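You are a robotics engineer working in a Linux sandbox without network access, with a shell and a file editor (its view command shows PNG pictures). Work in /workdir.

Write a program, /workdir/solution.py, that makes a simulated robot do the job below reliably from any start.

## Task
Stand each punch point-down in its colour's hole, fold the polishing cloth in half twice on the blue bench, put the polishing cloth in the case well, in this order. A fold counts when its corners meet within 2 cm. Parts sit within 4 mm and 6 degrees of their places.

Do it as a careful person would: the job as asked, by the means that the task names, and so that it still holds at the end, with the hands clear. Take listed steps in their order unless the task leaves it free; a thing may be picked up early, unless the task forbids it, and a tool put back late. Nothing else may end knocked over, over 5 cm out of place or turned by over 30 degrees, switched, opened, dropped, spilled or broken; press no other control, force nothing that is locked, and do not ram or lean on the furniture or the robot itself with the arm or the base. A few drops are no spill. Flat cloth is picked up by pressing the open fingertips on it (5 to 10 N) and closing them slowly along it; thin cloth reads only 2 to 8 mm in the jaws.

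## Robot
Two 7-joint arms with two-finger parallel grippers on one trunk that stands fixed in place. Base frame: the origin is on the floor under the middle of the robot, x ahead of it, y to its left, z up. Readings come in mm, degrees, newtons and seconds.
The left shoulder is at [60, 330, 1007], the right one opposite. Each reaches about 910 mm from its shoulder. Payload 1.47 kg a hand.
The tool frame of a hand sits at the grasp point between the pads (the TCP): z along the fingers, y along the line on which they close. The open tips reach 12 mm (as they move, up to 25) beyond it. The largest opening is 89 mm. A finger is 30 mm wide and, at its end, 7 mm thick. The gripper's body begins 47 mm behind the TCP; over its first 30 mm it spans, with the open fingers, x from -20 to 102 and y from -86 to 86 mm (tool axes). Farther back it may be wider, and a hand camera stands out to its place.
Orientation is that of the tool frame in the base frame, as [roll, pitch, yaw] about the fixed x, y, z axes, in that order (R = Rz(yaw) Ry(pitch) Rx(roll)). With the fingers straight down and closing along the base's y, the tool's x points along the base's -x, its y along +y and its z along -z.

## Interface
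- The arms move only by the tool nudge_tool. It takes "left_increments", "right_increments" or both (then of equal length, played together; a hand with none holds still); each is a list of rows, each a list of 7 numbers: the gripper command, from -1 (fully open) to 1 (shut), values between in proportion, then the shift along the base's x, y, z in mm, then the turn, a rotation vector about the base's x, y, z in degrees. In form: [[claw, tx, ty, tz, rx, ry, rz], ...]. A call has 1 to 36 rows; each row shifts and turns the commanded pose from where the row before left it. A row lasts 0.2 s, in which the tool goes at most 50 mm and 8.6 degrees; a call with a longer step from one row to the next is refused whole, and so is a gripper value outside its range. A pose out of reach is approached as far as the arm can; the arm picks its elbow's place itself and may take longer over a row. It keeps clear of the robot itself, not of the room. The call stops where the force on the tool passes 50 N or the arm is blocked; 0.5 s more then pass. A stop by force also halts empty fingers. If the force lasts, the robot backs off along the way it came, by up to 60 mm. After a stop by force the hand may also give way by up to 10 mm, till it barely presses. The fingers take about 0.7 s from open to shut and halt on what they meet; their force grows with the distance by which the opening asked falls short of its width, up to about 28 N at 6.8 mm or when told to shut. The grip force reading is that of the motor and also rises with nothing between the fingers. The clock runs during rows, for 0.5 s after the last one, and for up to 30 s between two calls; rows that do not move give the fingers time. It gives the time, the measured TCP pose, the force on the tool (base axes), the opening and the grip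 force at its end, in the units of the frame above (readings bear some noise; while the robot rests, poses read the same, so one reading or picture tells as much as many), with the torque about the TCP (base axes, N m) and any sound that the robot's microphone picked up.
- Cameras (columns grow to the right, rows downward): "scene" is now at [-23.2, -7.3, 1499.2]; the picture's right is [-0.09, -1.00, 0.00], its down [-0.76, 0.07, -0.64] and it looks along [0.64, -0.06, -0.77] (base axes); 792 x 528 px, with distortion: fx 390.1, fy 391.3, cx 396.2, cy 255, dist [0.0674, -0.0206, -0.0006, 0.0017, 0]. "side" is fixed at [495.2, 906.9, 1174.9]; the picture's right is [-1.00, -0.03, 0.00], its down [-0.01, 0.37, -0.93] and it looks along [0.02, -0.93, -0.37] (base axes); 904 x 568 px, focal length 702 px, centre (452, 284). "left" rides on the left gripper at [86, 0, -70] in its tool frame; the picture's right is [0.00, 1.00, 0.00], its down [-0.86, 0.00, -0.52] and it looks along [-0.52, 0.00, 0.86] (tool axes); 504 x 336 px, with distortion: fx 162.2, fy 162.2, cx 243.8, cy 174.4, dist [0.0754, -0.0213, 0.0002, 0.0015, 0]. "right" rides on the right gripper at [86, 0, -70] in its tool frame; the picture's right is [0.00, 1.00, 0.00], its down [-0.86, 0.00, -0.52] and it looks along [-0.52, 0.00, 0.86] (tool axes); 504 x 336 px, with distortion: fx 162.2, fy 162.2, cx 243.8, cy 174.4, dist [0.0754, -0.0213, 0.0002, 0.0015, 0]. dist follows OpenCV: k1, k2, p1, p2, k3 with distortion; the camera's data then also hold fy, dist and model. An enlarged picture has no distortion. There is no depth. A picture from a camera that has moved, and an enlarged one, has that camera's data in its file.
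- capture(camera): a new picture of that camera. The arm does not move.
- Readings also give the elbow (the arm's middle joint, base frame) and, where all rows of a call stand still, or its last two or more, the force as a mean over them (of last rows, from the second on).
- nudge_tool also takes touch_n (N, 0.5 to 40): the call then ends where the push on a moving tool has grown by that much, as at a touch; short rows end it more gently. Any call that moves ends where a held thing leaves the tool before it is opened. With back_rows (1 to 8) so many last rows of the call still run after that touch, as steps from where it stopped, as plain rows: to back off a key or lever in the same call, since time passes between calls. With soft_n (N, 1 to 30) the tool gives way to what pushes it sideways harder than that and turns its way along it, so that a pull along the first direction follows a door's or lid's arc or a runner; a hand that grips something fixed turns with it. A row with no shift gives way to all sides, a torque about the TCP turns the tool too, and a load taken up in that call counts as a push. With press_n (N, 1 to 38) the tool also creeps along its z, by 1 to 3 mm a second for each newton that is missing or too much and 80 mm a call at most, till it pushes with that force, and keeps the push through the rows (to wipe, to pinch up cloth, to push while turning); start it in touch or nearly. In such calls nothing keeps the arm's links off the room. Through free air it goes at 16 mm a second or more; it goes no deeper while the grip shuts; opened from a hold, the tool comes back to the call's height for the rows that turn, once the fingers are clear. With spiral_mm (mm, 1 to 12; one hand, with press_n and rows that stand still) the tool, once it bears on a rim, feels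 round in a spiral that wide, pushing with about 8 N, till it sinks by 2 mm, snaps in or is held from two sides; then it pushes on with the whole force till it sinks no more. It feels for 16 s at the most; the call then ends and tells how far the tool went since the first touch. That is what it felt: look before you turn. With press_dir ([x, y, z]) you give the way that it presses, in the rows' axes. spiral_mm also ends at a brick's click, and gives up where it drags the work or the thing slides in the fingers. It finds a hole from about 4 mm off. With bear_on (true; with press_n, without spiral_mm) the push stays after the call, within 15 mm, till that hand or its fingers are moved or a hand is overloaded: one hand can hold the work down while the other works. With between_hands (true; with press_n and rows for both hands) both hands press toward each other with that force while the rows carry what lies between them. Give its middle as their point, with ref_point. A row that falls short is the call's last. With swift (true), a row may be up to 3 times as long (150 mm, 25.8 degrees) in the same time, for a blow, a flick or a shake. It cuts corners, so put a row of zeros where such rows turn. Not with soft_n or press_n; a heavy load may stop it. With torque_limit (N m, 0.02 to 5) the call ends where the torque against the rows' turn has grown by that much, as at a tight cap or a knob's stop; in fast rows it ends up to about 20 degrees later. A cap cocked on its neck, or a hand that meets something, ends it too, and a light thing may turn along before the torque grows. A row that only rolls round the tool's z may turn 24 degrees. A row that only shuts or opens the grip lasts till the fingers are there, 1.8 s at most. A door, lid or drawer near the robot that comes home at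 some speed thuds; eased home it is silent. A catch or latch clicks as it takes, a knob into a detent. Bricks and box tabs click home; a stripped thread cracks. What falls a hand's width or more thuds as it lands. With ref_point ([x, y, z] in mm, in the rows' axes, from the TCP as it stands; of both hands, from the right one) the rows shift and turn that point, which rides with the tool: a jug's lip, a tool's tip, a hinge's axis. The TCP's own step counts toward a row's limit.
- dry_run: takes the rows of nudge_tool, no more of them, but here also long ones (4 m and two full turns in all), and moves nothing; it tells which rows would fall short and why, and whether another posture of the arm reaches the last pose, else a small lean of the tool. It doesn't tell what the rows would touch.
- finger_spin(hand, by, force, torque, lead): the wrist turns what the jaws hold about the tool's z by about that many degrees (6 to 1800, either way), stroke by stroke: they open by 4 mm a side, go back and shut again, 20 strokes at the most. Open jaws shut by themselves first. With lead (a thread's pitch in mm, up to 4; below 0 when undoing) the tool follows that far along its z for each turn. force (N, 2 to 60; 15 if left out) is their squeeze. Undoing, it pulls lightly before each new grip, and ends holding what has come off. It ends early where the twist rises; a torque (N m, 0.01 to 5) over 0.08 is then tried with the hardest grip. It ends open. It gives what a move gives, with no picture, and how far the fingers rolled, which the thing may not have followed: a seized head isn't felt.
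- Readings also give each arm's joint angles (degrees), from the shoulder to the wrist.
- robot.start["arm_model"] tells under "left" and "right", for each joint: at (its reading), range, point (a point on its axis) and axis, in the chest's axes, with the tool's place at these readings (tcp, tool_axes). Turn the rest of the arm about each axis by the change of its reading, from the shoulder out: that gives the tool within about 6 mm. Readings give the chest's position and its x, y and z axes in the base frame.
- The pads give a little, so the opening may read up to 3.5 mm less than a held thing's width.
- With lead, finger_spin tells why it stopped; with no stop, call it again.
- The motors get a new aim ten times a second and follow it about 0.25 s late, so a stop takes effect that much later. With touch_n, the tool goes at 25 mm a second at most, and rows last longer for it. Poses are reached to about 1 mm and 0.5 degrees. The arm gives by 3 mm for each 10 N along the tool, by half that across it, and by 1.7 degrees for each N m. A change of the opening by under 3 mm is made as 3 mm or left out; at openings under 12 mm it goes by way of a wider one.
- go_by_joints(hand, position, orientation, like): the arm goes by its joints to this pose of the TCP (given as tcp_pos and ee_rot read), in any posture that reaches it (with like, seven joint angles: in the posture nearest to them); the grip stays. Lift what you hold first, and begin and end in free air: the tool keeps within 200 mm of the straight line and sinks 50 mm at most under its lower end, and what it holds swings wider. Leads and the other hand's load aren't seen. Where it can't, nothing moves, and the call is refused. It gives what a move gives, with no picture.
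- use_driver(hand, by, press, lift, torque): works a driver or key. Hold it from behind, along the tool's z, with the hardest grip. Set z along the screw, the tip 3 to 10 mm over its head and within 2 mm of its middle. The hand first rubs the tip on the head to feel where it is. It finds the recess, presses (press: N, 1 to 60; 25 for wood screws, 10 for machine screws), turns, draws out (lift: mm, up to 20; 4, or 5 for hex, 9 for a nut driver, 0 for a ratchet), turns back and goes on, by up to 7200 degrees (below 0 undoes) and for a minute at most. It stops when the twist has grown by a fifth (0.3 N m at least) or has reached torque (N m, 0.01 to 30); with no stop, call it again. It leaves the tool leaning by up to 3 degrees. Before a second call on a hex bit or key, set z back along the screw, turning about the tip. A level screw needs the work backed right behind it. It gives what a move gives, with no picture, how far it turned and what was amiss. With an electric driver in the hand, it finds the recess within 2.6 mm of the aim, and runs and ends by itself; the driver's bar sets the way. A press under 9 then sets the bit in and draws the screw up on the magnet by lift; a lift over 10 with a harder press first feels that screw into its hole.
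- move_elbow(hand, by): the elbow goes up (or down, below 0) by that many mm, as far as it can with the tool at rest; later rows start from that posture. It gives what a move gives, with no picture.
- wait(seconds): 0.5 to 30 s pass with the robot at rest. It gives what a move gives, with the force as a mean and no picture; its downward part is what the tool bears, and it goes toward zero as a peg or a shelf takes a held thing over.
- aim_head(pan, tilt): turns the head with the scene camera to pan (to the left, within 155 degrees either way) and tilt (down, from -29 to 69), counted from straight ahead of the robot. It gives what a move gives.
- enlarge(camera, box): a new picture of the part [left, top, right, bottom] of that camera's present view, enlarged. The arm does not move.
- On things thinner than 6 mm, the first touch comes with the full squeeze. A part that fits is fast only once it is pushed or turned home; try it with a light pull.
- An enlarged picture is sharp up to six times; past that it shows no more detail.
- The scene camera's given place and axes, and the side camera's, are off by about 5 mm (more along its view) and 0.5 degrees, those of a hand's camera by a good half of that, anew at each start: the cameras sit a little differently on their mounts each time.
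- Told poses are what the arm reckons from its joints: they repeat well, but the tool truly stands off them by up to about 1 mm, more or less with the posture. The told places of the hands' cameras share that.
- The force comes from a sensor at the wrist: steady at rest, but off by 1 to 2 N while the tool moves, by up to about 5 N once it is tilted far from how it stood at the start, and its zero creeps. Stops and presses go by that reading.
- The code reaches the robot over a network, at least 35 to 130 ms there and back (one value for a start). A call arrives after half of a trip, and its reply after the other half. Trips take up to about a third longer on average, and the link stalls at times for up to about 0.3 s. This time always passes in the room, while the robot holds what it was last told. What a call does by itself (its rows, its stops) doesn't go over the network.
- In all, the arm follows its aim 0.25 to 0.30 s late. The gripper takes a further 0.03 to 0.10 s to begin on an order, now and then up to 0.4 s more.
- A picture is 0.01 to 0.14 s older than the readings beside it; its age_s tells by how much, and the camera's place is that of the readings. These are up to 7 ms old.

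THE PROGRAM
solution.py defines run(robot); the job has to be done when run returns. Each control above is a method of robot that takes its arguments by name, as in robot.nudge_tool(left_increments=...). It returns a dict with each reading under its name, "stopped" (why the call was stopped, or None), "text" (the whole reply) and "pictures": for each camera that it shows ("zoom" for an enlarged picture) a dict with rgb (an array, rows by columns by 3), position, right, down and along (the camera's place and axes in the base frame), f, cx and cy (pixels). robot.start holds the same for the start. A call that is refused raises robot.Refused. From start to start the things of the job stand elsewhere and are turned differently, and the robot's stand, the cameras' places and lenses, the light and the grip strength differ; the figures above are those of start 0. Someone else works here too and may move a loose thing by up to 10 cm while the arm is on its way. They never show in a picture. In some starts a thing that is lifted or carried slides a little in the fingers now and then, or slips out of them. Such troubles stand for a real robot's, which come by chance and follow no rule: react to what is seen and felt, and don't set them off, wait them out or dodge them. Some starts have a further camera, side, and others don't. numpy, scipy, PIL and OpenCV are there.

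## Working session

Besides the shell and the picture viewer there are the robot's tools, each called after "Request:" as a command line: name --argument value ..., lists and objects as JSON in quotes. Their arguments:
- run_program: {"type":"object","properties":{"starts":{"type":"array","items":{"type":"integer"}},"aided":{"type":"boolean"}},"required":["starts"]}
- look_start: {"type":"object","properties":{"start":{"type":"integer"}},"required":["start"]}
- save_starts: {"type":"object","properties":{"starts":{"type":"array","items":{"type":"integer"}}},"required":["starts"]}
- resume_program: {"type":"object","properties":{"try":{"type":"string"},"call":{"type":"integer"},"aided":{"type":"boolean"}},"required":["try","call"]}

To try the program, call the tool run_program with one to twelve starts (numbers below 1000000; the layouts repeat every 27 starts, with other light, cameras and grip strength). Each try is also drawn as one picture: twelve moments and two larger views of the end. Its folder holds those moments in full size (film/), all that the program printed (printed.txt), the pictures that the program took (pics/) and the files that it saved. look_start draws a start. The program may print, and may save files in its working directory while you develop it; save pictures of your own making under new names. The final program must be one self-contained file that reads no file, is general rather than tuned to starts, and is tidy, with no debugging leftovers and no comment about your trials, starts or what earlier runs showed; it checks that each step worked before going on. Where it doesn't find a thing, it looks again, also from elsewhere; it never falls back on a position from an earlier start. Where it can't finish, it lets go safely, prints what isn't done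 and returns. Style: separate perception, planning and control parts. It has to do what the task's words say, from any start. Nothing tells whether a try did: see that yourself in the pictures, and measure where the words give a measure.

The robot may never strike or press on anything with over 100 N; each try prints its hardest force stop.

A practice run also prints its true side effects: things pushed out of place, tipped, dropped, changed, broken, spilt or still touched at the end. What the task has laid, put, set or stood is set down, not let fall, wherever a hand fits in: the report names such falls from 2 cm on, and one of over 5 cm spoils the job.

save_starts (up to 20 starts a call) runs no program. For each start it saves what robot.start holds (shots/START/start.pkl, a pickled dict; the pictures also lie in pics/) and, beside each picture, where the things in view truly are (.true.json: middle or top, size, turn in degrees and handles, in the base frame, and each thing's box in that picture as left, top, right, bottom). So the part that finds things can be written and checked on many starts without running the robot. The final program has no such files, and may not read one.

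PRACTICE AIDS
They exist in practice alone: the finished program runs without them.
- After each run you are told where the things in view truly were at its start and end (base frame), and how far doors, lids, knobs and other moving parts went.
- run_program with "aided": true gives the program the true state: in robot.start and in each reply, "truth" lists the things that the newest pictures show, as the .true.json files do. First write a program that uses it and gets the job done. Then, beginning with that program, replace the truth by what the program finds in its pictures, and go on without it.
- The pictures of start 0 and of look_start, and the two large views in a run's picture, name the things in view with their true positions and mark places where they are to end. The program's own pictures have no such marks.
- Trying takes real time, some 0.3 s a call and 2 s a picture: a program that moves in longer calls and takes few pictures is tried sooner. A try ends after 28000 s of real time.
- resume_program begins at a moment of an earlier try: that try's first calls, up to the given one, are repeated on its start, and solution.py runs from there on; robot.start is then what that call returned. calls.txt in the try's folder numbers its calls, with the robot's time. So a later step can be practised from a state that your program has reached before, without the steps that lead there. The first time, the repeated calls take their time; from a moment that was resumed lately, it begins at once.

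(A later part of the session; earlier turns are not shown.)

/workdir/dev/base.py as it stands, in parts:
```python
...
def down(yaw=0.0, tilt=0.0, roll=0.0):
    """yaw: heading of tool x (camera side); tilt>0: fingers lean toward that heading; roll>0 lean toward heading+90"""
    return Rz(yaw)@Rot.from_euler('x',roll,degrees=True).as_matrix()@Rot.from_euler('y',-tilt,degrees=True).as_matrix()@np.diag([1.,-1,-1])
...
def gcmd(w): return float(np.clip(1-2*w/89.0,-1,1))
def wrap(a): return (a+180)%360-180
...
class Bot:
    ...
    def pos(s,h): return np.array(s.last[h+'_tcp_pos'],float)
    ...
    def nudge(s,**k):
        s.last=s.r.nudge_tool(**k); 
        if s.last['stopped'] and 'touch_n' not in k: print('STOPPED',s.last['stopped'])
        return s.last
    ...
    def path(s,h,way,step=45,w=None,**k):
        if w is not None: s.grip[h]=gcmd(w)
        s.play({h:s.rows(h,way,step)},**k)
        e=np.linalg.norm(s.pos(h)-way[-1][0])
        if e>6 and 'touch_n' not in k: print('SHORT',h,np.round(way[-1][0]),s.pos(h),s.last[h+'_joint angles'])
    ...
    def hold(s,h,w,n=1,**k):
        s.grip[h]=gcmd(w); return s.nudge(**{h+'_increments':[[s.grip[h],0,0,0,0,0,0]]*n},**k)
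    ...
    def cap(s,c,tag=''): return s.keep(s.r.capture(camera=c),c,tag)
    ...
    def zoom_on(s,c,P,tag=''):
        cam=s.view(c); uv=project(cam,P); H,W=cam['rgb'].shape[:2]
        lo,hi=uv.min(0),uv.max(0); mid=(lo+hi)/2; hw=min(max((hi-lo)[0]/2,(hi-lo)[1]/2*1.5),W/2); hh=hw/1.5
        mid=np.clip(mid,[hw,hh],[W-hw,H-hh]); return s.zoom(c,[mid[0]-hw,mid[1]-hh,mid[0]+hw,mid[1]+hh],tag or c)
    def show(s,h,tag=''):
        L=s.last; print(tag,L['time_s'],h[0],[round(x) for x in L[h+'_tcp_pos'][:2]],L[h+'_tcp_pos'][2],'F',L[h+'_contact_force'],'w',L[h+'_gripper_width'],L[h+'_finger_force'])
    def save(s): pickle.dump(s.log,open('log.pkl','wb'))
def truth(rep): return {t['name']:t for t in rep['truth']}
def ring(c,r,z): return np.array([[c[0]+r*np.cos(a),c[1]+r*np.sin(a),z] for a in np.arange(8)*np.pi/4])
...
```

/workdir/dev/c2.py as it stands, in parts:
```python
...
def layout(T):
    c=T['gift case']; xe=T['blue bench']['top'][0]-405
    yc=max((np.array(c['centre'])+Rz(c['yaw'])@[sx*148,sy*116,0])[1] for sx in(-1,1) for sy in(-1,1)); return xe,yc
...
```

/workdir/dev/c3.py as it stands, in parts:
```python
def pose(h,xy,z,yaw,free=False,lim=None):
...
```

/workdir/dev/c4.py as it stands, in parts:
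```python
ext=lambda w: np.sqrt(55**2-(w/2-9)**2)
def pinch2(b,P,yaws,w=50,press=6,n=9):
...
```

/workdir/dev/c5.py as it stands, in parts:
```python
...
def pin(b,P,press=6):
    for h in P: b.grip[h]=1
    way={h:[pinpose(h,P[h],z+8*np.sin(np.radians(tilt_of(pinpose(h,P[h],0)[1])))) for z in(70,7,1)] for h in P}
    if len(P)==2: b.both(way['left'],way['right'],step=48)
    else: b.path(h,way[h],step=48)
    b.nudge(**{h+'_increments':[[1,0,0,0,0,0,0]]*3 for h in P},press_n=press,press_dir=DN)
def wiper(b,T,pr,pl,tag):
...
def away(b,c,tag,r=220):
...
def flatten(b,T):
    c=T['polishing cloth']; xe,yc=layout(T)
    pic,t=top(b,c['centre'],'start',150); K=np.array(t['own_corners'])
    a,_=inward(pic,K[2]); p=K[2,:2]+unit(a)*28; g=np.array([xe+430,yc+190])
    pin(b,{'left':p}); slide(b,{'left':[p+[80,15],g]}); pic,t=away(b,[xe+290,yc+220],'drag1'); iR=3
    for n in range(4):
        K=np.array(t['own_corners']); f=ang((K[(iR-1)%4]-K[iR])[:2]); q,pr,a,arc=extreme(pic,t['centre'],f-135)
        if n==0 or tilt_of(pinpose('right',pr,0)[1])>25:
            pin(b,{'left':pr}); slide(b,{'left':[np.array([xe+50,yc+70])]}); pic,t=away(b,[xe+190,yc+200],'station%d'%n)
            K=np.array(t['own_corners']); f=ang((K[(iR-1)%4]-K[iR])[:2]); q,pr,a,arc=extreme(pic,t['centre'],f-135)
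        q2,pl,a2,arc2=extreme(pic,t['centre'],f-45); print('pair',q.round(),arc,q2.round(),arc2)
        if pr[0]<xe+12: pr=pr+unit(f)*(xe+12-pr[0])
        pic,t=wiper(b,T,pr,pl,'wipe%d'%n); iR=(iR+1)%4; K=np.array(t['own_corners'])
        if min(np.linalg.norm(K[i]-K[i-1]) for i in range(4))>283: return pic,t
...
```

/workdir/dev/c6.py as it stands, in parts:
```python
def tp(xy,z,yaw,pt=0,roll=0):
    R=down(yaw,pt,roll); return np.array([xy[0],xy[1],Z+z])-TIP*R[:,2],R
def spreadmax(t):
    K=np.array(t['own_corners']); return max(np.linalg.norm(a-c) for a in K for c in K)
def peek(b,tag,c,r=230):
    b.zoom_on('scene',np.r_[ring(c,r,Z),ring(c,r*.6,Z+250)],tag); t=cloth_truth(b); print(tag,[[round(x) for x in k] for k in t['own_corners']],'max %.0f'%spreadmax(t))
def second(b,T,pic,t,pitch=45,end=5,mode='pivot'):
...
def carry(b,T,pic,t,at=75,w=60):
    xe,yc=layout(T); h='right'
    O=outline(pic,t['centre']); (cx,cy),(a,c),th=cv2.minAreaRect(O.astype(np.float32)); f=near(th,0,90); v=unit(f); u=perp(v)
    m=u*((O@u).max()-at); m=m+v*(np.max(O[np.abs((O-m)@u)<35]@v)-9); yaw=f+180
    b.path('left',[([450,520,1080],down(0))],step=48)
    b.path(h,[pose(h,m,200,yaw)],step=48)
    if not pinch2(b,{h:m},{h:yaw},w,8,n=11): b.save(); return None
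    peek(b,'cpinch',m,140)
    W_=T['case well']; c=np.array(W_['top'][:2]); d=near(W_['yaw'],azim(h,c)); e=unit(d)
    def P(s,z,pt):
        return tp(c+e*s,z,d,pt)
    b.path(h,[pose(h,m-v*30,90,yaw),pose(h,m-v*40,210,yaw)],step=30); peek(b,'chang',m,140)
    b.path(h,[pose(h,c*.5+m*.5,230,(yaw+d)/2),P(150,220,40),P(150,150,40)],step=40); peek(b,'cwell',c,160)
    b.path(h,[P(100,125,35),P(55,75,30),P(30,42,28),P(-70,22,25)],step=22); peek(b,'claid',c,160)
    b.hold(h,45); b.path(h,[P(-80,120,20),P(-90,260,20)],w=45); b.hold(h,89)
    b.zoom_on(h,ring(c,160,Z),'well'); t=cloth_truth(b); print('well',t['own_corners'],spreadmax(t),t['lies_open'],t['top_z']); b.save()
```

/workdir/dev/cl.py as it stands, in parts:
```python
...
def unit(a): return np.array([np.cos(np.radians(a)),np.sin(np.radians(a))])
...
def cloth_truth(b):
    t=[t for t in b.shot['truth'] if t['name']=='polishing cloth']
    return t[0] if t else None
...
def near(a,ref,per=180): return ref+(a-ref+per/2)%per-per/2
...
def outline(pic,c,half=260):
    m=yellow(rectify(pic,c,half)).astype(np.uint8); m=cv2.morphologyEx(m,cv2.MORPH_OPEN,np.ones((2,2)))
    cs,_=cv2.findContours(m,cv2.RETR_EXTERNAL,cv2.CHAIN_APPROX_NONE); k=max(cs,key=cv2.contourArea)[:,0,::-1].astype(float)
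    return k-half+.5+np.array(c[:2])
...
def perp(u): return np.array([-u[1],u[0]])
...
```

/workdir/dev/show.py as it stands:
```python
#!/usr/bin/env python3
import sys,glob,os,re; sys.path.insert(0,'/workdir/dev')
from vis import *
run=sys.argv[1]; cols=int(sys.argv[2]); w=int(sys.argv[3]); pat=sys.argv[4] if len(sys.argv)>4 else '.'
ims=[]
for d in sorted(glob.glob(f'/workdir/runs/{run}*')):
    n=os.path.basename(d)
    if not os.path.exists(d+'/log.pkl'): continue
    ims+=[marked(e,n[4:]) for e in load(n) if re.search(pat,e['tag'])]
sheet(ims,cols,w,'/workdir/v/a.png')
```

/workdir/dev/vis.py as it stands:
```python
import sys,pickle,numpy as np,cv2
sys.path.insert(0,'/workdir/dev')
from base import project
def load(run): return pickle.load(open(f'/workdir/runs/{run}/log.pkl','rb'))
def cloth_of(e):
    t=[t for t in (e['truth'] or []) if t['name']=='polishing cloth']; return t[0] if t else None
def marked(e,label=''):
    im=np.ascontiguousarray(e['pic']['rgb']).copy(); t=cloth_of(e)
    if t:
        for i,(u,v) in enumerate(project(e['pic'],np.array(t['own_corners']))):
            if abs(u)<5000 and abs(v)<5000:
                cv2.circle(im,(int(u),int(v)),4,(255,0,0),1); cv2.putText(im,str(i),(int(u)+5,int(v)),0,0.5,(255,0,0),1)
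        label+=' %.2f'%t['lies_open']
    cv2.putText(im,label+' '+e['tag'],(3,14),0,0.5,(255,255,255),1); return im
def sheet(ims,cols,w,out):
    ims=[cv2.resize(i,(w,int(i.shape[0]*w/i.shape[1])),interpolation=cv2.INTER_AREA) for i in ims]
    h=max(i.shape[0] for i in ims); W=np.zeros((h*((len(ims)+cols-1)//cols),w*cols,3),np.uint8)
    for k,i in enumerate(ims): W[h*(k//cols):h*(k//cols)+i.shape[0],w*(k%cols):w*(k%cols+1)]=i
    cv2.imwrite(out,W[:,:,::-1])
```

View /workdir/v/a.png

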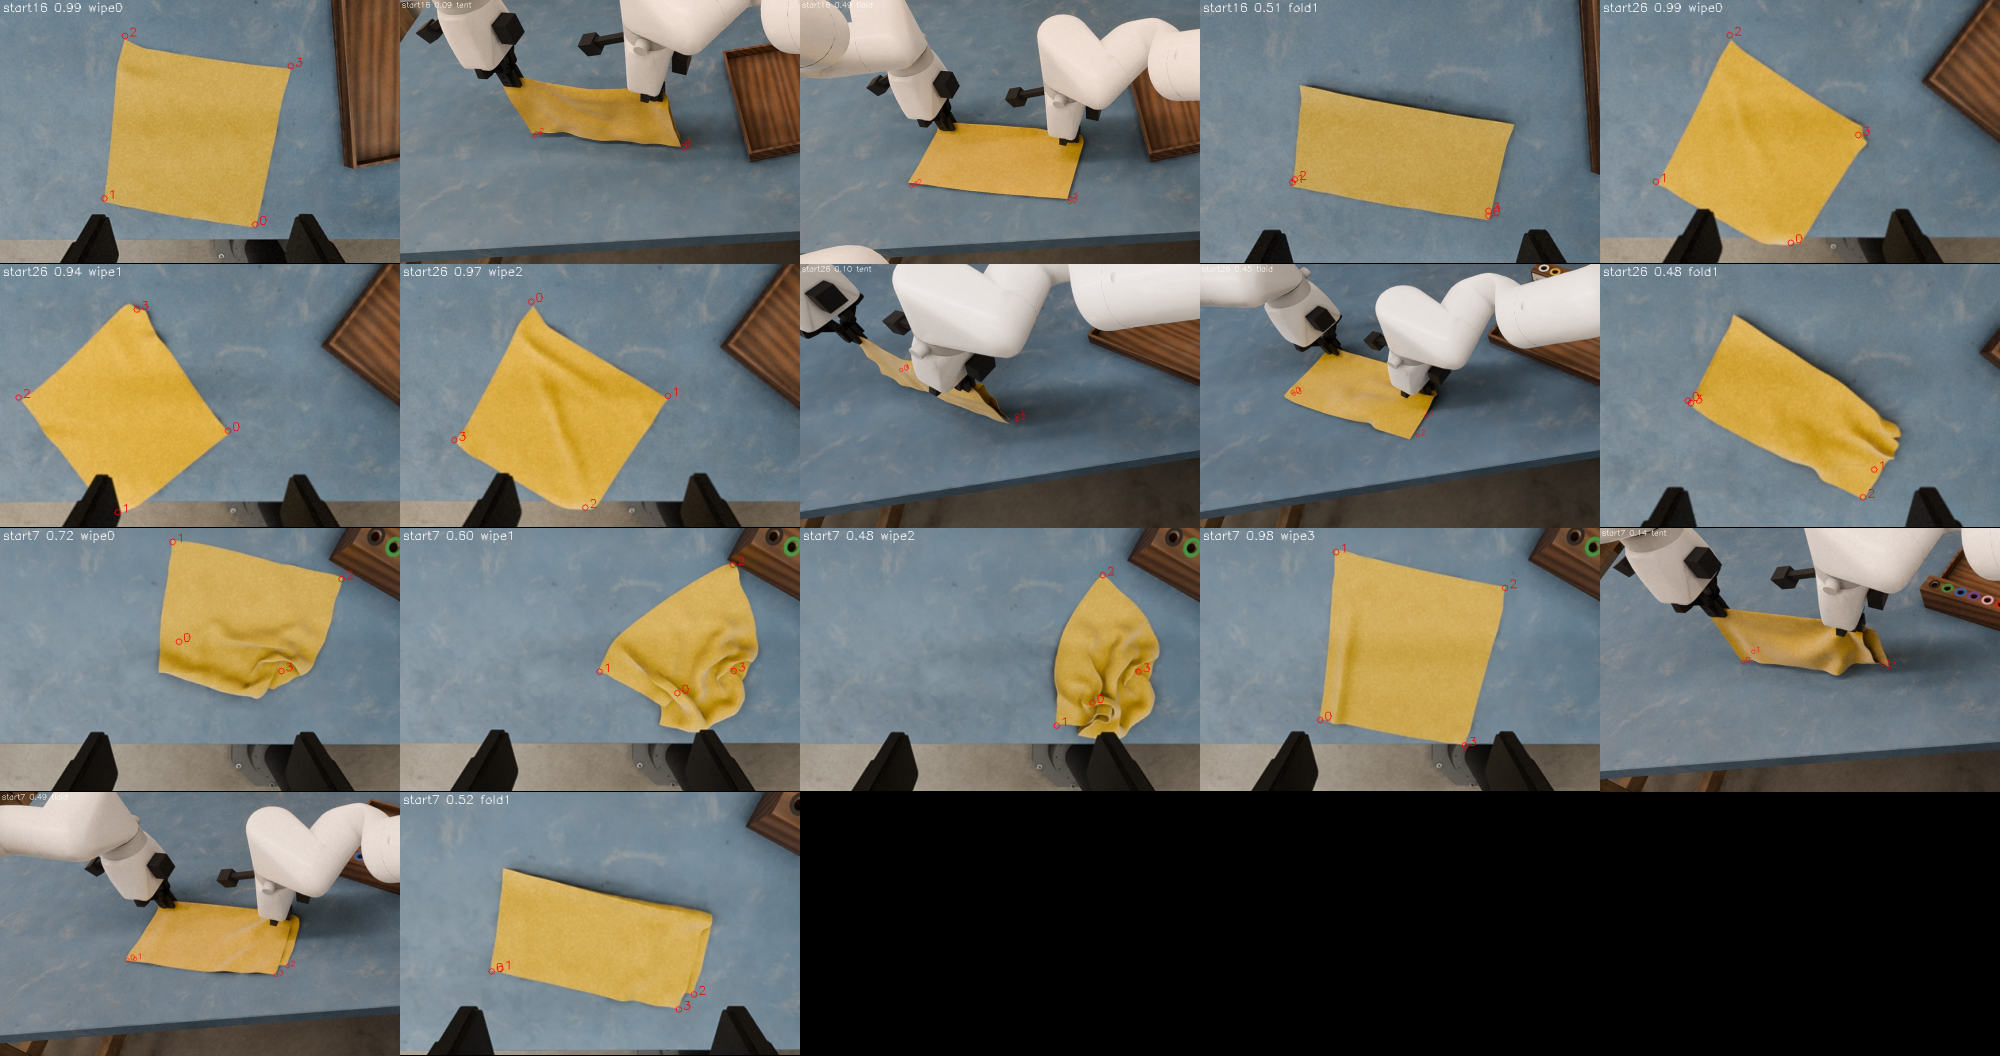

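```bash
cd /workdir; cat > dev/c7.py <<'E'
def corners(t): return str([[round(x) for x in k] for k in t['own_corners']])+' max %.0f'%spreadmax(t)
def edge_mid(pic,c,normal,inset):
    O=outline(pic,c); (cx,cy),(a,c_),th=cv2.minAreaRect(O.astype(np.float32)); f=near(th,normal,90); v=unit(f); u=perp(v)
    far=O[O@v>(O@v).max()-25]; m=u*((far@u).max()+(far@u).min())/2; m=m+v*np.max(O[np.abs((O-m)@u)<35]@v)
    return m-v*inset,f,(a,c_)
def second(b,T,pic,t,pitch=45):
    xe,yc=layout(T); m,yaw,_=edge_mid(pic,t['centre'],0,10); v=unit(yaw)
    if not pinch2(b,{'left':m},{'left':yaw},60,n=11): b.save(); return None
    y=yc+150
    b.path('left',[tp(m-v*20,100,yaw,pitch*.5),tp(m-v*40,225,yaw,pitch),tp([xe-50,y],225,-90,pitch)],step=35); peek(b,'shang',[xe+50,y+50],140)
    P=((-50,70,pitch,0),(-10,35,pitch,-10),(50,25,pitch,-15),(225,18,pitch,-15))
    b.path('left',[tp([xe+x,y],z,-90,pt,r) for x,z,pt,r in P],step=25); peek(b,'slaid',[xe+110,y],140)
    b.hold('left',40)
    return away(b,[xe+120,y],'fold2',140)
def dab(b,p,yaw,w=0,press=10,h='left'):
    b.path(h,[pose(h,p,z,yaw) for z in(60,20)],w=w,step=48); b.path(h,[pose(h,p,4,yaw)],step=8)
    b.hold(h,w,4,press_n=press); b.show(h,'dab')
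def carry(b,T,pic,t,h='left',normal=45):
    m,yaw,sz=edge_mid(pic,t['centre'],normal,11); v=unit(yaw); print('B',m,yaw,sz)
    if not pinch2(b,{h:m},{h:yaw},60,8,n=11): b.save(); return None
    peek(b,'cpinch',m,140)
    W_=T['case well']; c=np.array(W_['top'][:2]); d=near(W_['yaw'],-45); e=unit(d)
    P=lambda s,z,pt: tp(c+e*s,z,d,pt)
    b.path(h,[tp(m-v*10,80,yaw,20),tp(m-v*30,200,yaw,45)],step=30); peek(b,'chang',m,140)
    b.path(h,[P(-200,215,45),P(-200,175,45)],step=40); peek(b,'cwell',c-e*200,140)
    b.path(h,[P(-120,160,45),P(-60,110,35),P(-10,60,25),P(30,35,20),P(50,22,15)],step=22); peek(b,'claid',c,160)
    b.hold(h,45); b.path(h,[P(50,120,15),P(-20,280,20)],w=45); b.hold(h,89)
    b.zoom_on(h,ring(c,160,Z),'well'); t=cloth_truth(b); print('well',corners(t),t['lies_open'],t['top_z']); b.save()
E
cat > dev/e12.py <<'E'
def run(robot):
    b=Bot(robot); b.cap('scene','all'); T=truth(b.shot)
    b.path('right',[([450,-400,1100],down(0))],step=48)
    pic=b.zoom_on('left',ring(T['polishing cloth']['centre'],190,Z),'fold1'); t=cloth_truth(b)
    r=second(b,T,pic,t)
    if not r: return
    pic,t=r; m,yaw,sz=edge_mid(pic,t['centre'],45,14); dab(b,m+perp(unit(yaw))*55,yaw)
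    pic,t=away(b,t['centre'],'dabbed',140)
    carry(b,T,pic,t)
E
cat dev/base.py dev/cl.py dev/c2.py dev/c3.py dev/c4.py dev/c5.py dev/c6.py dev/c7.py dev/e12.py > solution.py
```

```text
(no output)
```

Request:
resume_program --try "015_start16" --call 36 --aided true

```text
start 16: the program ran to its end; ended at 131 s after 34 calls; force stops 0; side effects: none; picture: runs/017_start16/film.png
truly, at the start (base frame, mm): gift case middle [697.0, -49.0, 771.0], turned -169.0 degrees; white grip punch middle [671.0, -369.0, 802.0], turned -89.0 degrees; yellow grip punch middle [547.0, -372.0, 804.0], turned -89.0 degrees; orange grip punch middle [733.0, -367.0, 806.0], turned -89.0 degrees; red grip punch middle [609.0, -370.0, 808.0], turned -89.0 degrees; pink grip punch middle [764.0, -366.0, 810.0], turned -89.0 degrees; purple grip punch middle [517.0, -372.0, 812.0], turned -89.0 degrees; blue grip punch middle [641.0, -369.0, 814.0], turned -89.0 degrees; green grip punch middle [702.0, -368.0, 816.0], turned -89.0 degrees; black grip punch middle [579.0, -371.0, 818.0], turned -89.0 degrees; polishing cloth middle [531.0, 209.0, 756.0], its own corners [[541.0, 264.0, 741.0], [602.0, 203.0, 773.0], [623.0, 123.0, 741.0], [427.0, 215.0, 741.0]], 37% lying open; blue bench top [805.0, 50.0, 740.0], turned -90.0 degrees; case well top [693.0, -31.0, 746.0], turned -169.0 degrees
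truly, at the end (base frame, mm): gift case middle [697.0, -49.0, 771.0], turned -169.0 degrees; white grip punch middle [671.0, -369.0, 802.0], turned -89.0 degrees; yellow grip punch middle [547.0, -372.0, 804.0], turned -89.0 degrees; orange grip punch middle [733.0, -367.0, 806.0], turned -89.0 degrees; red grip punch middle [609.0, -370.0, 808.0], turned -89.0 degrees; pink grip punch middle [764.0, -366.0, 810.0], turned -89.0 degrees; purple grip punch middle [517.0, -372.0, 812.0], turned -89.0 degrees; blue grip punch middle [641.0, -369.0, 814.0], turned -89.0 degrees; green grip punch middle [702.0, -368.0, 816.0], turned -89.0 degrees; black grip punch middle [579.0, -371.0, 818.0], turned -89.0 degrees; polishing cloth middle [648.0, -31.0, 759.0], its own corners [[626.0, -16.0, 764.0], [612.0, -20.0, 755.0], [541.0, 53.0, 784.0], [535.0, -111.0, 762.0]], 32% lying open; blue bench top [805.0, 50.0, 740.0], turned -90.0 degrees; case well top [693.0, -31.0, 746.0], turned -169.0 degrees; tempering block middle [641.0, -369.0, 771.0], turned 1.0 degrees
gathered 82.8 l [613, 309] 767.7 F [-0.3, -0.1, 4.7] w 9.8 1.8
pinched tilt 0 84.3 l [612, 309] 767.9 F [0.2, 0.3, 0.8] w 4.7 17.0
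shang [[340, 263, 777], [368, 252, 780], [359, 245, 777], [345, 240, 774]] max 30
slaid [[450, 274, 741], [451, 255, 741], [453, 254, 743], [448, 246, 743]] max 28
fold2 98.8 (107) [[451, 274, 741], [452, 255, 741], [453, 254, 743], [448, 246, 743]] 0.29 764.0
  d01 19 d12 2 d23 9 d30 28 d02 20 d13 10
dab 103.5 l [563, 333] 769.0 F [-2.8, 0.0, 10.7] w 0.0 23.0
dabbed 105.6 (129) [[451, 273, 741], [452, 255, 741], [453, 255, 743], [448, 246, 743]] 0.29 764.0
  d01 18 d12 2 d23 10 d30 27 d02 18 d13 10
B [600.97570504 293.49897136] 40.169578552246094 (160.935546875, 162.31495666503906)
gathered 113.5 l [605, 294] 769.9 F [-0.1, -0.2, 8.5] w 11.7 8.7
pinched tilt 0 114.9 l [604, 294] 772.0 F [0.6, -0.2, 5.8] w 7.4 25.0
cpinch [[472, 281, 745], [464, 264, 741], [464, 263, 742], [461, 255, 743]] max 28
chang [[525, 252, 815], [557, 339, 792], [551, 278, 741], [534, 277, 741]] max 96
cwell [[463, -70, 788], [485, -54, 759], [537, 77, 765], [498, -45, 741]] max 166
claid [[631, -14, 762], [613, -20, 757], [542, 53, 785], [535, -111, 762]] max 166
well [[626, -16, 764], [612, -20, 755], [541, 53, 784], [535, -111, 762]] max 166 0.32 795.0
```

```bash
cd /workdir; python3 dev/show.py 017 4 500 'sh|sl|fold2|dab|c|well'
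```

```text
(no output)
```

View /workdir/v/a.png

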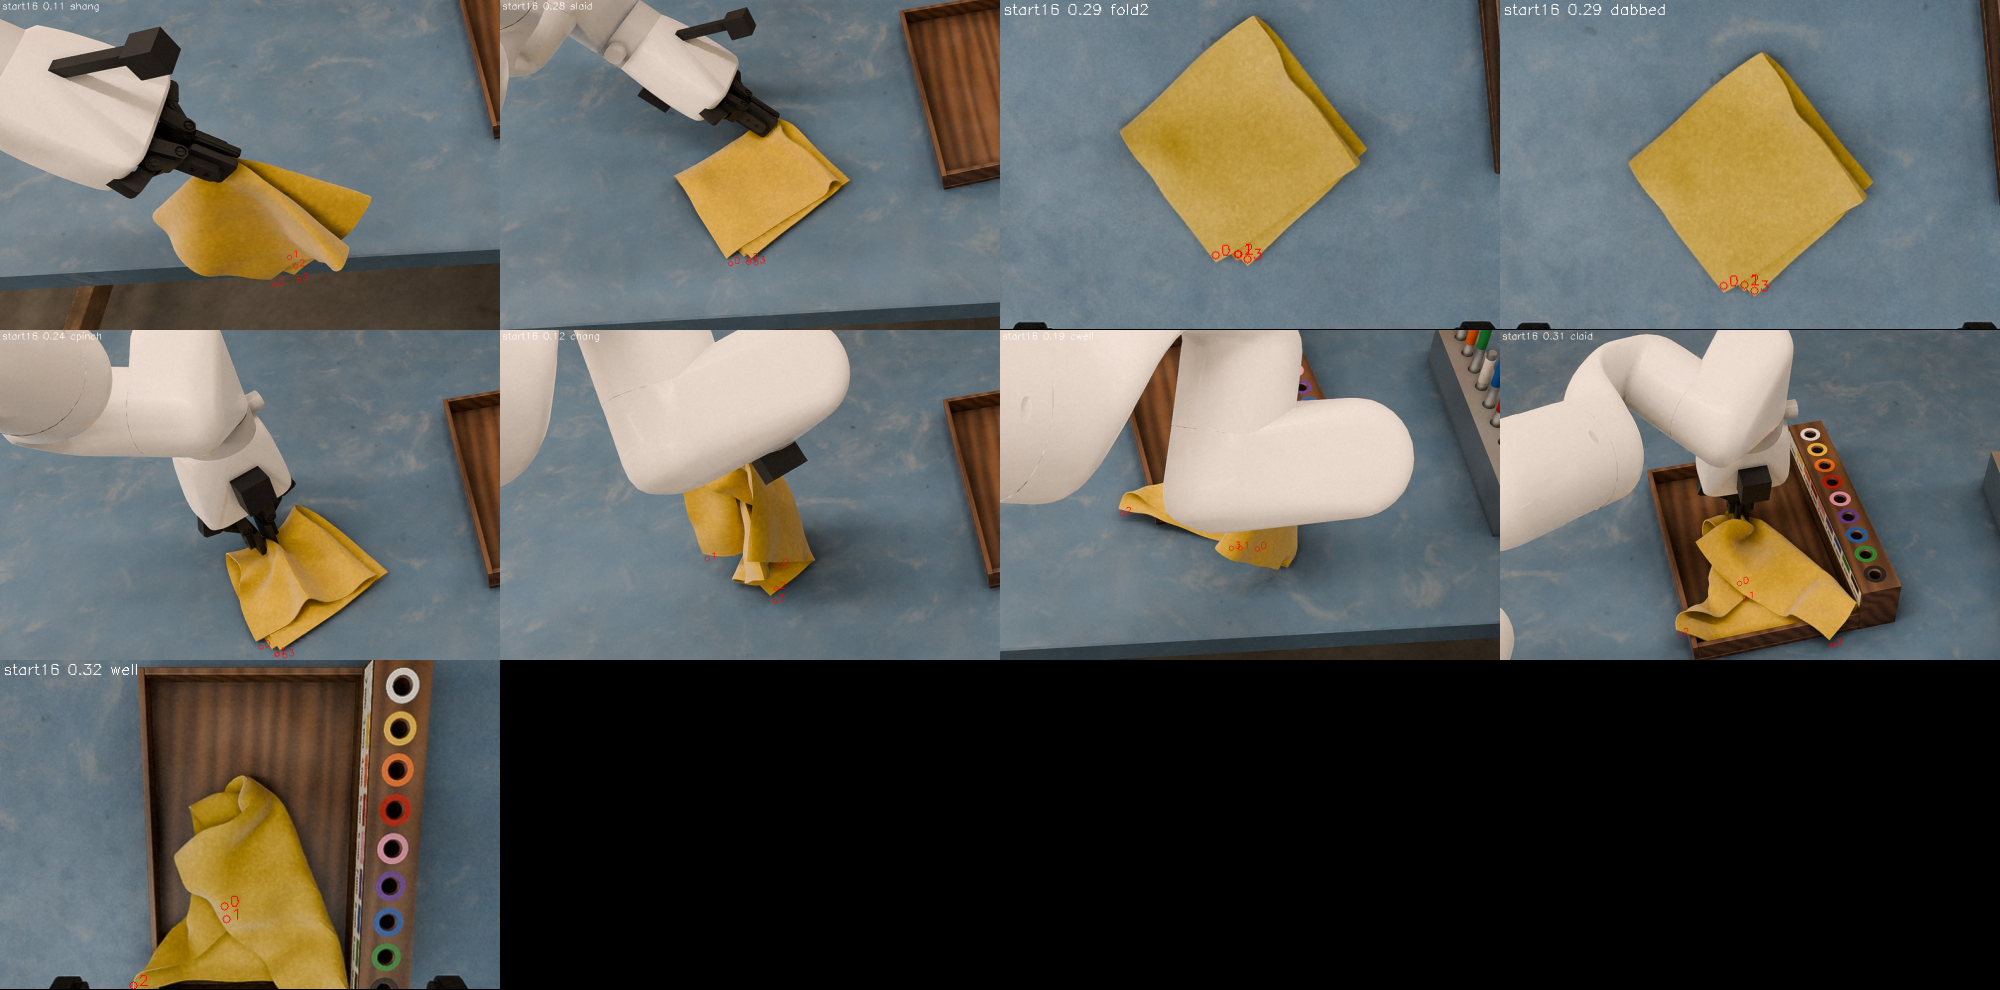

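```bash
cd /workdir; cat > dev/c8.py <<'E'
def scoop(b,h,e,n,yaw,inner=63,w=84,press=8,steps=12):
    """e: point on the edge, n: outward normal; the inner finger stays put"""
    v=unit(n); c=e-v*inner+v*w/2
    b.path(h,[pose(h,c,z,yaw) for z in(60,5,-4)],w=w,step=48)
    ws=np.linspace(w,16,steps+1)
    rows=[[gcmd(w),0,0,0,0,0,0]]*4+[[gcmd(q),*(-v*(a-q)/2),max(ext(q)-ext(a),0),0,0,0] for a,q in zip(ws,ws[1:])]
    b.nudge(**{h+'_increments':rows},press_n=press); b.show(h,'gathered'); b.grip[h]=1
    b.nudge(**{h+'_increments':[[gcmd(16),0,0,3,0,0,0],[1,0,0,.5,0,0,0],[1,0,0,.5,0,0,0]]}); b.show(h,'pinched')
def carry(b,T,pic,t,h='left',normal=225):
    m,n,sz=edge_mid(pic,t['centre'],normal,0); v=unit(n); print('edge',m,n,sz); yaw=near(n+90,0); sg=np.sign(wrap(n-yaw))
    scoop(b,h,m,n,yaw); peek(b,'cpinch',m,140); b.cap(h,'cpinch'); m=b.pos(h)[:2]
    W_=T['case well']; c=np.array(W_['top'][:2]); d=near(W_['yaw'],n); e=unit(d); y2=yaw+wrap(d-n)
    P=lambda s,z,r=0: tp(c+e*s,z,y2,0,r)
    b.path(h,[tp(m-v*20,70,yaw),tp(m-v*50,190,yaw)],step=25); peek(b,'chang',m,140); b.cap('scene','chang')
    b.path(h,[P(-90,190),P(-90,145)],step=35); peek(b,'cwell',c,160)
    b.path(h,[P(-50,110),P(10,50),P(45,14)],step=18); peek(b,'claid',c,160)
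    b.hold(h,50); b.path(h,[P(45,120),tp(c-[20,0],280,0,20)],w=50); b.hold(h,89)
    b.zoom_on(h,ring(c,160,Z),'well'); t=cloth_truth(b); print('well',corners(t),t['lies_open'],t['top_z']); b.save()
E
cat > dev/e12.py <<'E'
def run(robot):
    b=Bot(robot); b.cap('scene','all'); T=truth(b.shot)
    b.path('right',[([450,-400,1100],down(0))],step=48)
    pic=b.zoom_on('left',ring(T['polishing cloth']['centre'],190,Z),'fold1'); t=cloth_truth(b); print(corners(t),t['top_z'])
    m,yaw,sz=edge_mid(pic,t['centre'],0,16)
    for s in(-87,87): dab(b,m+perp(unit(yaw))*s,yaw,w=89,press=14)
    pic,t=away(b,t['centre'],'ironed',190)
    r=second(b,T,pic,t)
    if not r: return
    carry(b,T,*r)
E
cat dev/base.py dev/cl.py dev/c2.py dev/c3.py dev/c4.py dev/c5.py dev/c6.py dev/c7.py dev/c8.py dev/e12.py > solution.py
```

```text
(no output)
```

Request:
resume_program --try "015_start16" --call 36 --aided true

```text
start 16: the program ran to its end; ended at 130 s after 39 calls; force stops 0; side effects: none; picture: runs/018_start16/film.png
truly, at the start (base frame, mm): gift case middle [697.0, -49.0, 771.0], turned -169.0 degrees; white grip punch middle [671.0, -369.0, 802.0], turned -89.0 degrees; yellow grip punch middle [547.0, -372.0, 804.0], turned -89.0 degrees; orange grip punch middle [733.0, -367.0, 806.0], turned -89.0 degrees; red grip punch middle [609.0, -370.0, 808.0], turned -89.0 degrees; pink grip punch middle [764.0, -366.0, 810.0], turned -89.0 degrees; purple grip punch middle [517.0, -372.0, 812.0], turned -89.0 degrees; blue grip punch middle [641.0, -369.0, 814.0], turned -89.0 degrees; green grip punch middle [702.0, -368.0, 816.0], turned -89.0 degrees; black grip punch middle [579.0, -371.0, 818.0], turned -89.0 degrees; polishing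 cloth middle [531.0, 209.0, 756.0], its own corners [[541.0, 264.0, 741.0], [602.0, 203.0, 773.0], [623.0, 123.0, 741.0], [427.0, 215.0, 741.0]], 37% lying open; blue bench top [805.0, 50.0, 740.0], turned -90.0 degrees; case well top [693.0, -31.0, 746.0], turned -169.0 degrees
truly, at the end (base frame, mm): gift case middle [697.0, -49.0, 771.0], turned -169.0 degrees; white grip punch middle [671.0, -369.0, 802.0], turned -89.0 degrees; yellow grip punch middle [547.0, -372.0, 804.0], turned -89.0 degrees; orange grip punch middle [733.0, -367.0, 806.0], turned -89.0 degrees; red grip punch middle [609.0, -370.0, 808.0], turned -89.0 degrees; pink grip punch middle [764.0, -366.0, 810.0], turned -89.0 degrees; purple grip punch middle [517.0, -372.0, 812.0], turned -89.0 degrees; blue grip punch middle [641.0, -369.0, 814.0], turned -89.0 degrees; green grip punch middle [702.0, -368.0, 816.0], turned -89.0 degrees; black grip punch middle [579.0, -371.0, 818.0], turned -89.0 degrees; polishing cloth middle [699.0, 75.0, 768.0], its own corners [[694.0, 162.0, 767.0], [631.0, 115.0, 741.0], [622.0, 120.0, 741.0], [713.0, 149.0, 776.0]], 22% lying open; blue bench top [805.0, 50.0, 740.0], turned -90.0 degrees; case well top [693.0, -31.0, 746.0], turned -169.0 degrees; tempering block middle [641.0, -369.0, 771.0], turned 1.0 degrees
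[[456, 184, 742], [508, 476, 743], [513, 473, 741], [464, 184, 741]] max 297 758.0
dab 79.7 l [593, 224] 754.4 F [-2.6, 0.7, 13.9] w 89.7 1.3
SHORT left [620. 396. 785.] [618.1 396.9 777.1] [-16.8, 32.8, 11.0, 105.5, -8.8, 42.9, -11.2]
dab 83.8 l [623, 396] 754.6 F [-2.4, -0.3, 12.8] w 90.1 2.1
ironed 86.0 (30) [[463, 195, 743], [511, 486, 743], [514, 484, 741], [467, 196, 741]] 0.51 755.0
  d01 295 d12 4 d23 292 d30 5 d02 293 d13 293
gathered 93.9 l [623, 326] 768.4 F [-0.5, 0.2, 6.5] w 12.1 7.7
pinched tilt 0 95.7 l [622, 326] 767.5 F [0.3, 0.0, 2.6] w 3.5 27.8
shang [[343, 260, 777], [362, 254, 778], [356, 244, 776], [345, 239, 773]] max 23
slaid [[451, 282, 742], [450, 264, 741], [452, 268, 742], [448, 258, 743]] max 24
fold2 109.8 (149) [[451, 282, 742], [450, 264, 741], [452, 268, 742], [448, 258, 743]] 0.28 766.0
  d01 18 d12 5 d23 11 d30 24 d02 14 d13 7
edge [481.75093725 209.99509776] 217.38145446777344 (159.52040100097656, 159.99359130859375)
gathered 116.5 l [528, 240] 770.6 F [-2.9, -2.3, 13.2] w 17.9 6.2
pinched 117.9 l [528, 241] 772.7 F [-1.6, -0.4, 9.6] w 13.7 26.1
cpinch [[497, 306, 789], [474, 263, 759], [482, 281, 768], [479, 270, 761]] max 57
SHORT left [568. 272. 955.] [564.9 273.1 948.8] [-2.6, 8.7, 9.5, 109.5, -1.6, 62.4, -44.7]
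chang [[526, 335, 959], [508, 299, 924], [518, 315, 938], [516, 302, 936]] max 53
SHORT left [781. -14. 910.] [709.3  81.5 954.8] [18.4, 61.0, 10.8, 25.9, -9.4, 93.4, -47.2]
cwell [[694, 152, 965], [663, 123, 928], [677, 136, 941], [672, 125, 942]] max 56
SHORT left [649. -40. 779.] [709.3  78.9 951. ] [19.2, 62.1, 8.6, 24.3, -7.5, 93.8, -48.0]
claid [[694, 150, 961], [664, 121, 924], [678, 134, 938], [672, 122, 939]] max 56
well [[694, 162, 767], [631, 115, 741], [622, 120, 741], [713, 149, 776]] max 102 0.22 836.0
```

```bash
cd /workdir; python3 dev/show.py 018 4 500 'iron|sh|sl|fold2|dab|c|well'
```

```text
(no output)
```

View /workdir/v/a.png

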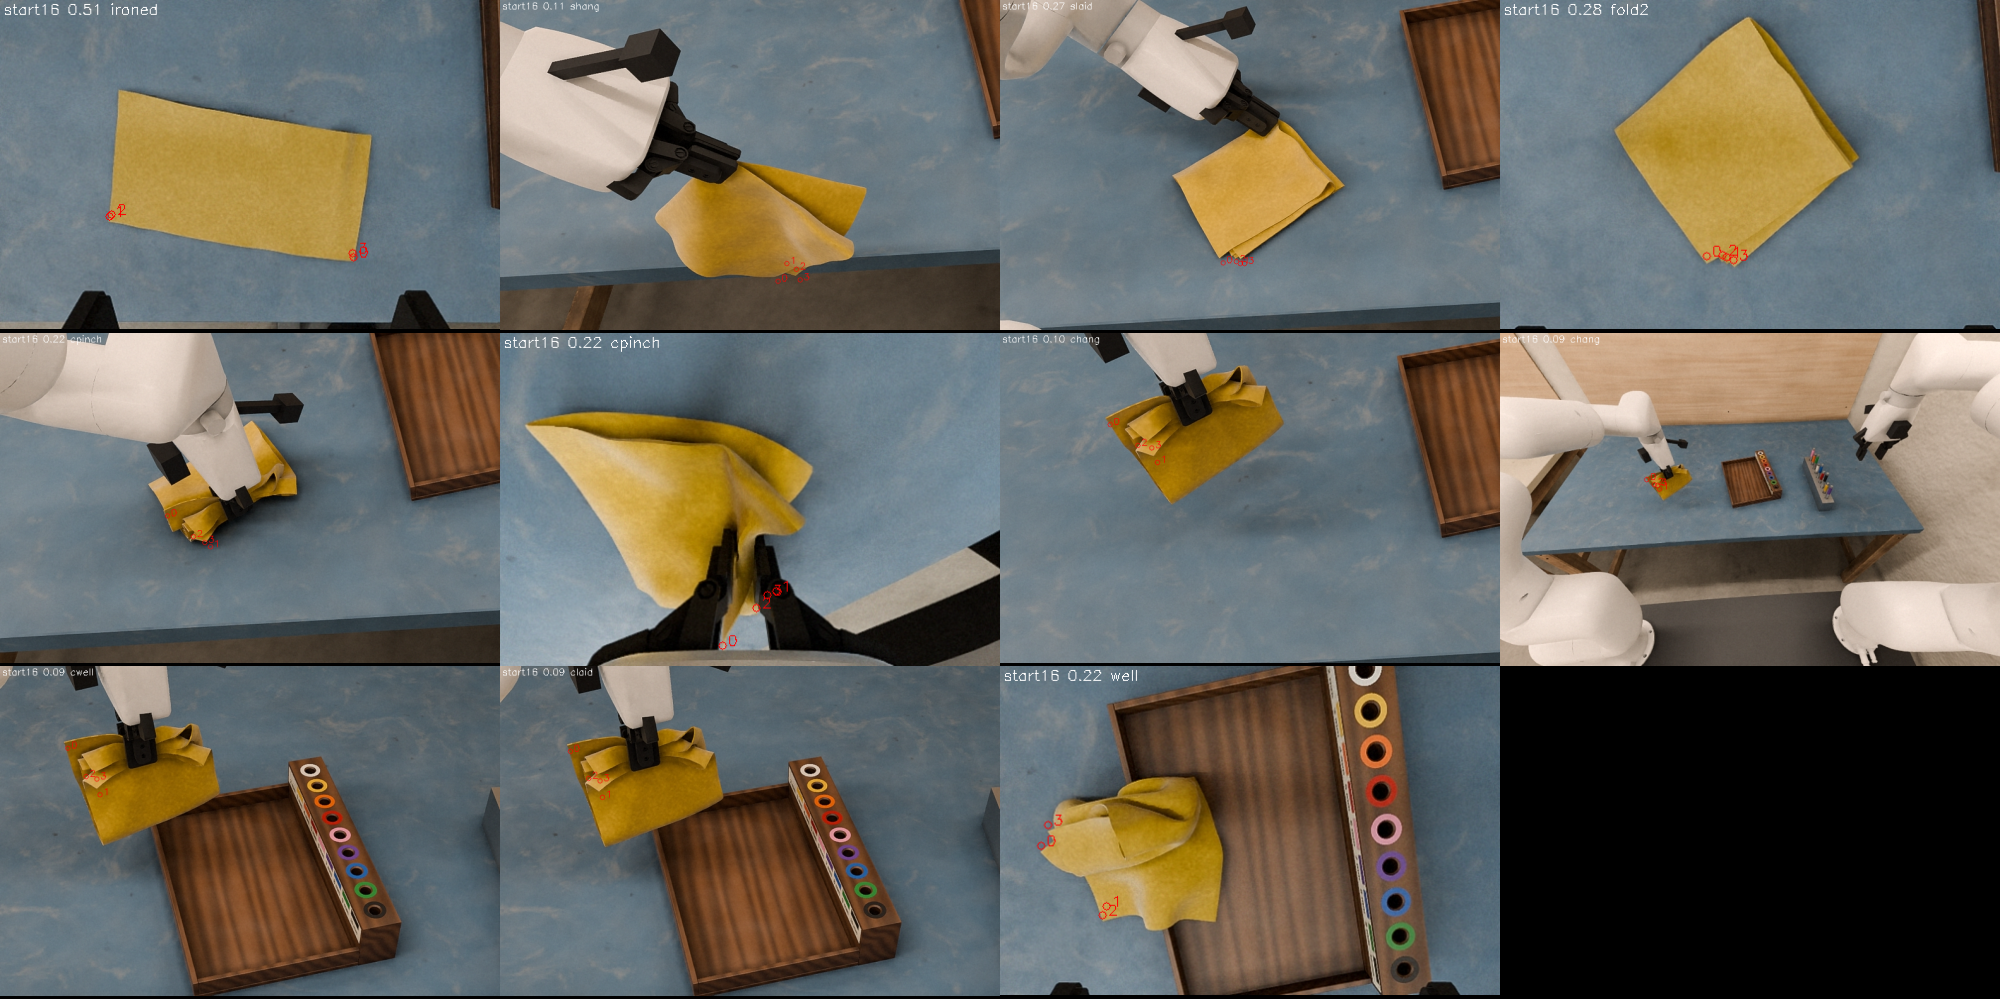

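```bash
cd /workdir; cat dev/vis.py; cat runs/018_start16/calls.txt | cut -c1-90 | sed -n 34,70p; python3 - <<'E'
import sys; sys.path.insert(0,'dev')
from vis import *
L=load('018_start16')
ims=[e['pic']['rgb'] for e in L if e['tag'] in('shang','slaid','fold2')]+[e['pic']['rgb'] for e in load('016_start16') if e['tag']=='fold2']
print([i.shape for i in ims])
sheet(ims,2,950,'/workdir/v/a.png')
E
```

```text
import sys,pickle,numpy as np,cv2
sys.path.insert(0,'/workdir/dev')
from base import project
def load(run): return pickle.load(open(f'/workdir/runs/{run}/log.pkl','rb'))
def cloth_of(e):
    t=[t for t in (e['truth'] or []) if t['name']=='polishing cloth']; return t[0] if t else None
def marked(e,label=''):
    im=np.ascontiguousarray(e['pic']['rgb']).copy(); t=cloth_of(e)
    if t:
        for i,(u,v) in enumerate(project(e['pic'],np.array(t['own_corners']))):
            if abs(u)<5000 and abs(v)<5000:
                cv2.circle(im,(int(u),int(v)),4,(255,0,0),1); cv2.putText(im,str(i),(int(u)+5,int(v)),0,0.5,(255,0,0),1)
        label+=' %.2f'%t['lies_open']
    cv2.putText(im,label+' '+e['tag'],(3,14),0,0.5,(255,255,255),1); return im
def sheet(ims,cols,w,out):
    ims=[cv2.resize(i,(w,int(i.shape[0]*w/i.shape[1])),interpolation=cv2.INTER_AREA) for i in ims]
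    h=max(i.shape[0] for i in ims); W=np.zeros((h*((len(ims)+cols-1)//cols),w*cols,3),np.uint8)
    for k,i in enumerate(ims): W[h*(k//cols):h*(k//cols)+i.shape[0],w*(k%cols):w*(k%cols+1)]=i
    cv2.imwrite(out,W[:,:,::-1])
34 68.5 s nudge_tool
35 72.0 s nudge_tool
36 72.0 s enlarge
37 72.1 s capture
38 75.1 s nudge_tool
39 75.1 s capture
40 75.2 s enlarge
41 77.3 s nudge_tool
42 78.3 s nudge_tool
43 79.7 s nudge_tool
44 81.5 s nudge_tool
45 82.5 s nudge_tool
46 83.8 s nudge_tool
47 86.0 s nudge_tool
48 86.1 s enlarge
49 88.3 s nudge_tool
50 93.9 s nudge_tool
51 95.7 s nudge_tool
52 99.9 s nudge_tool
53 99.9 s capture
54 100.0 s enlarge
55 104.8 s nudge_tool
56 104.8 s enlarge
57 106.4 s nudge_tool
58 109.8 s nudge_tool
59 109.9 s enlarge
60 112.7 s nudge_tool
61 116.5 s nudge_tool
62 117.9 s nudge_tool
63 117.9 s enlarge
64 118.0 s capture
65 120.2 s nudge_tool
66 120.2 s enlarge
67 120.3 s capture
68 122.8 s nudge_tool
69 122.8 s enlarge
70 123.6 s nudge_tool
[(524, 792, 3), (524, 792, 3), (332, 504, 3), (332, 504, 3)]
```

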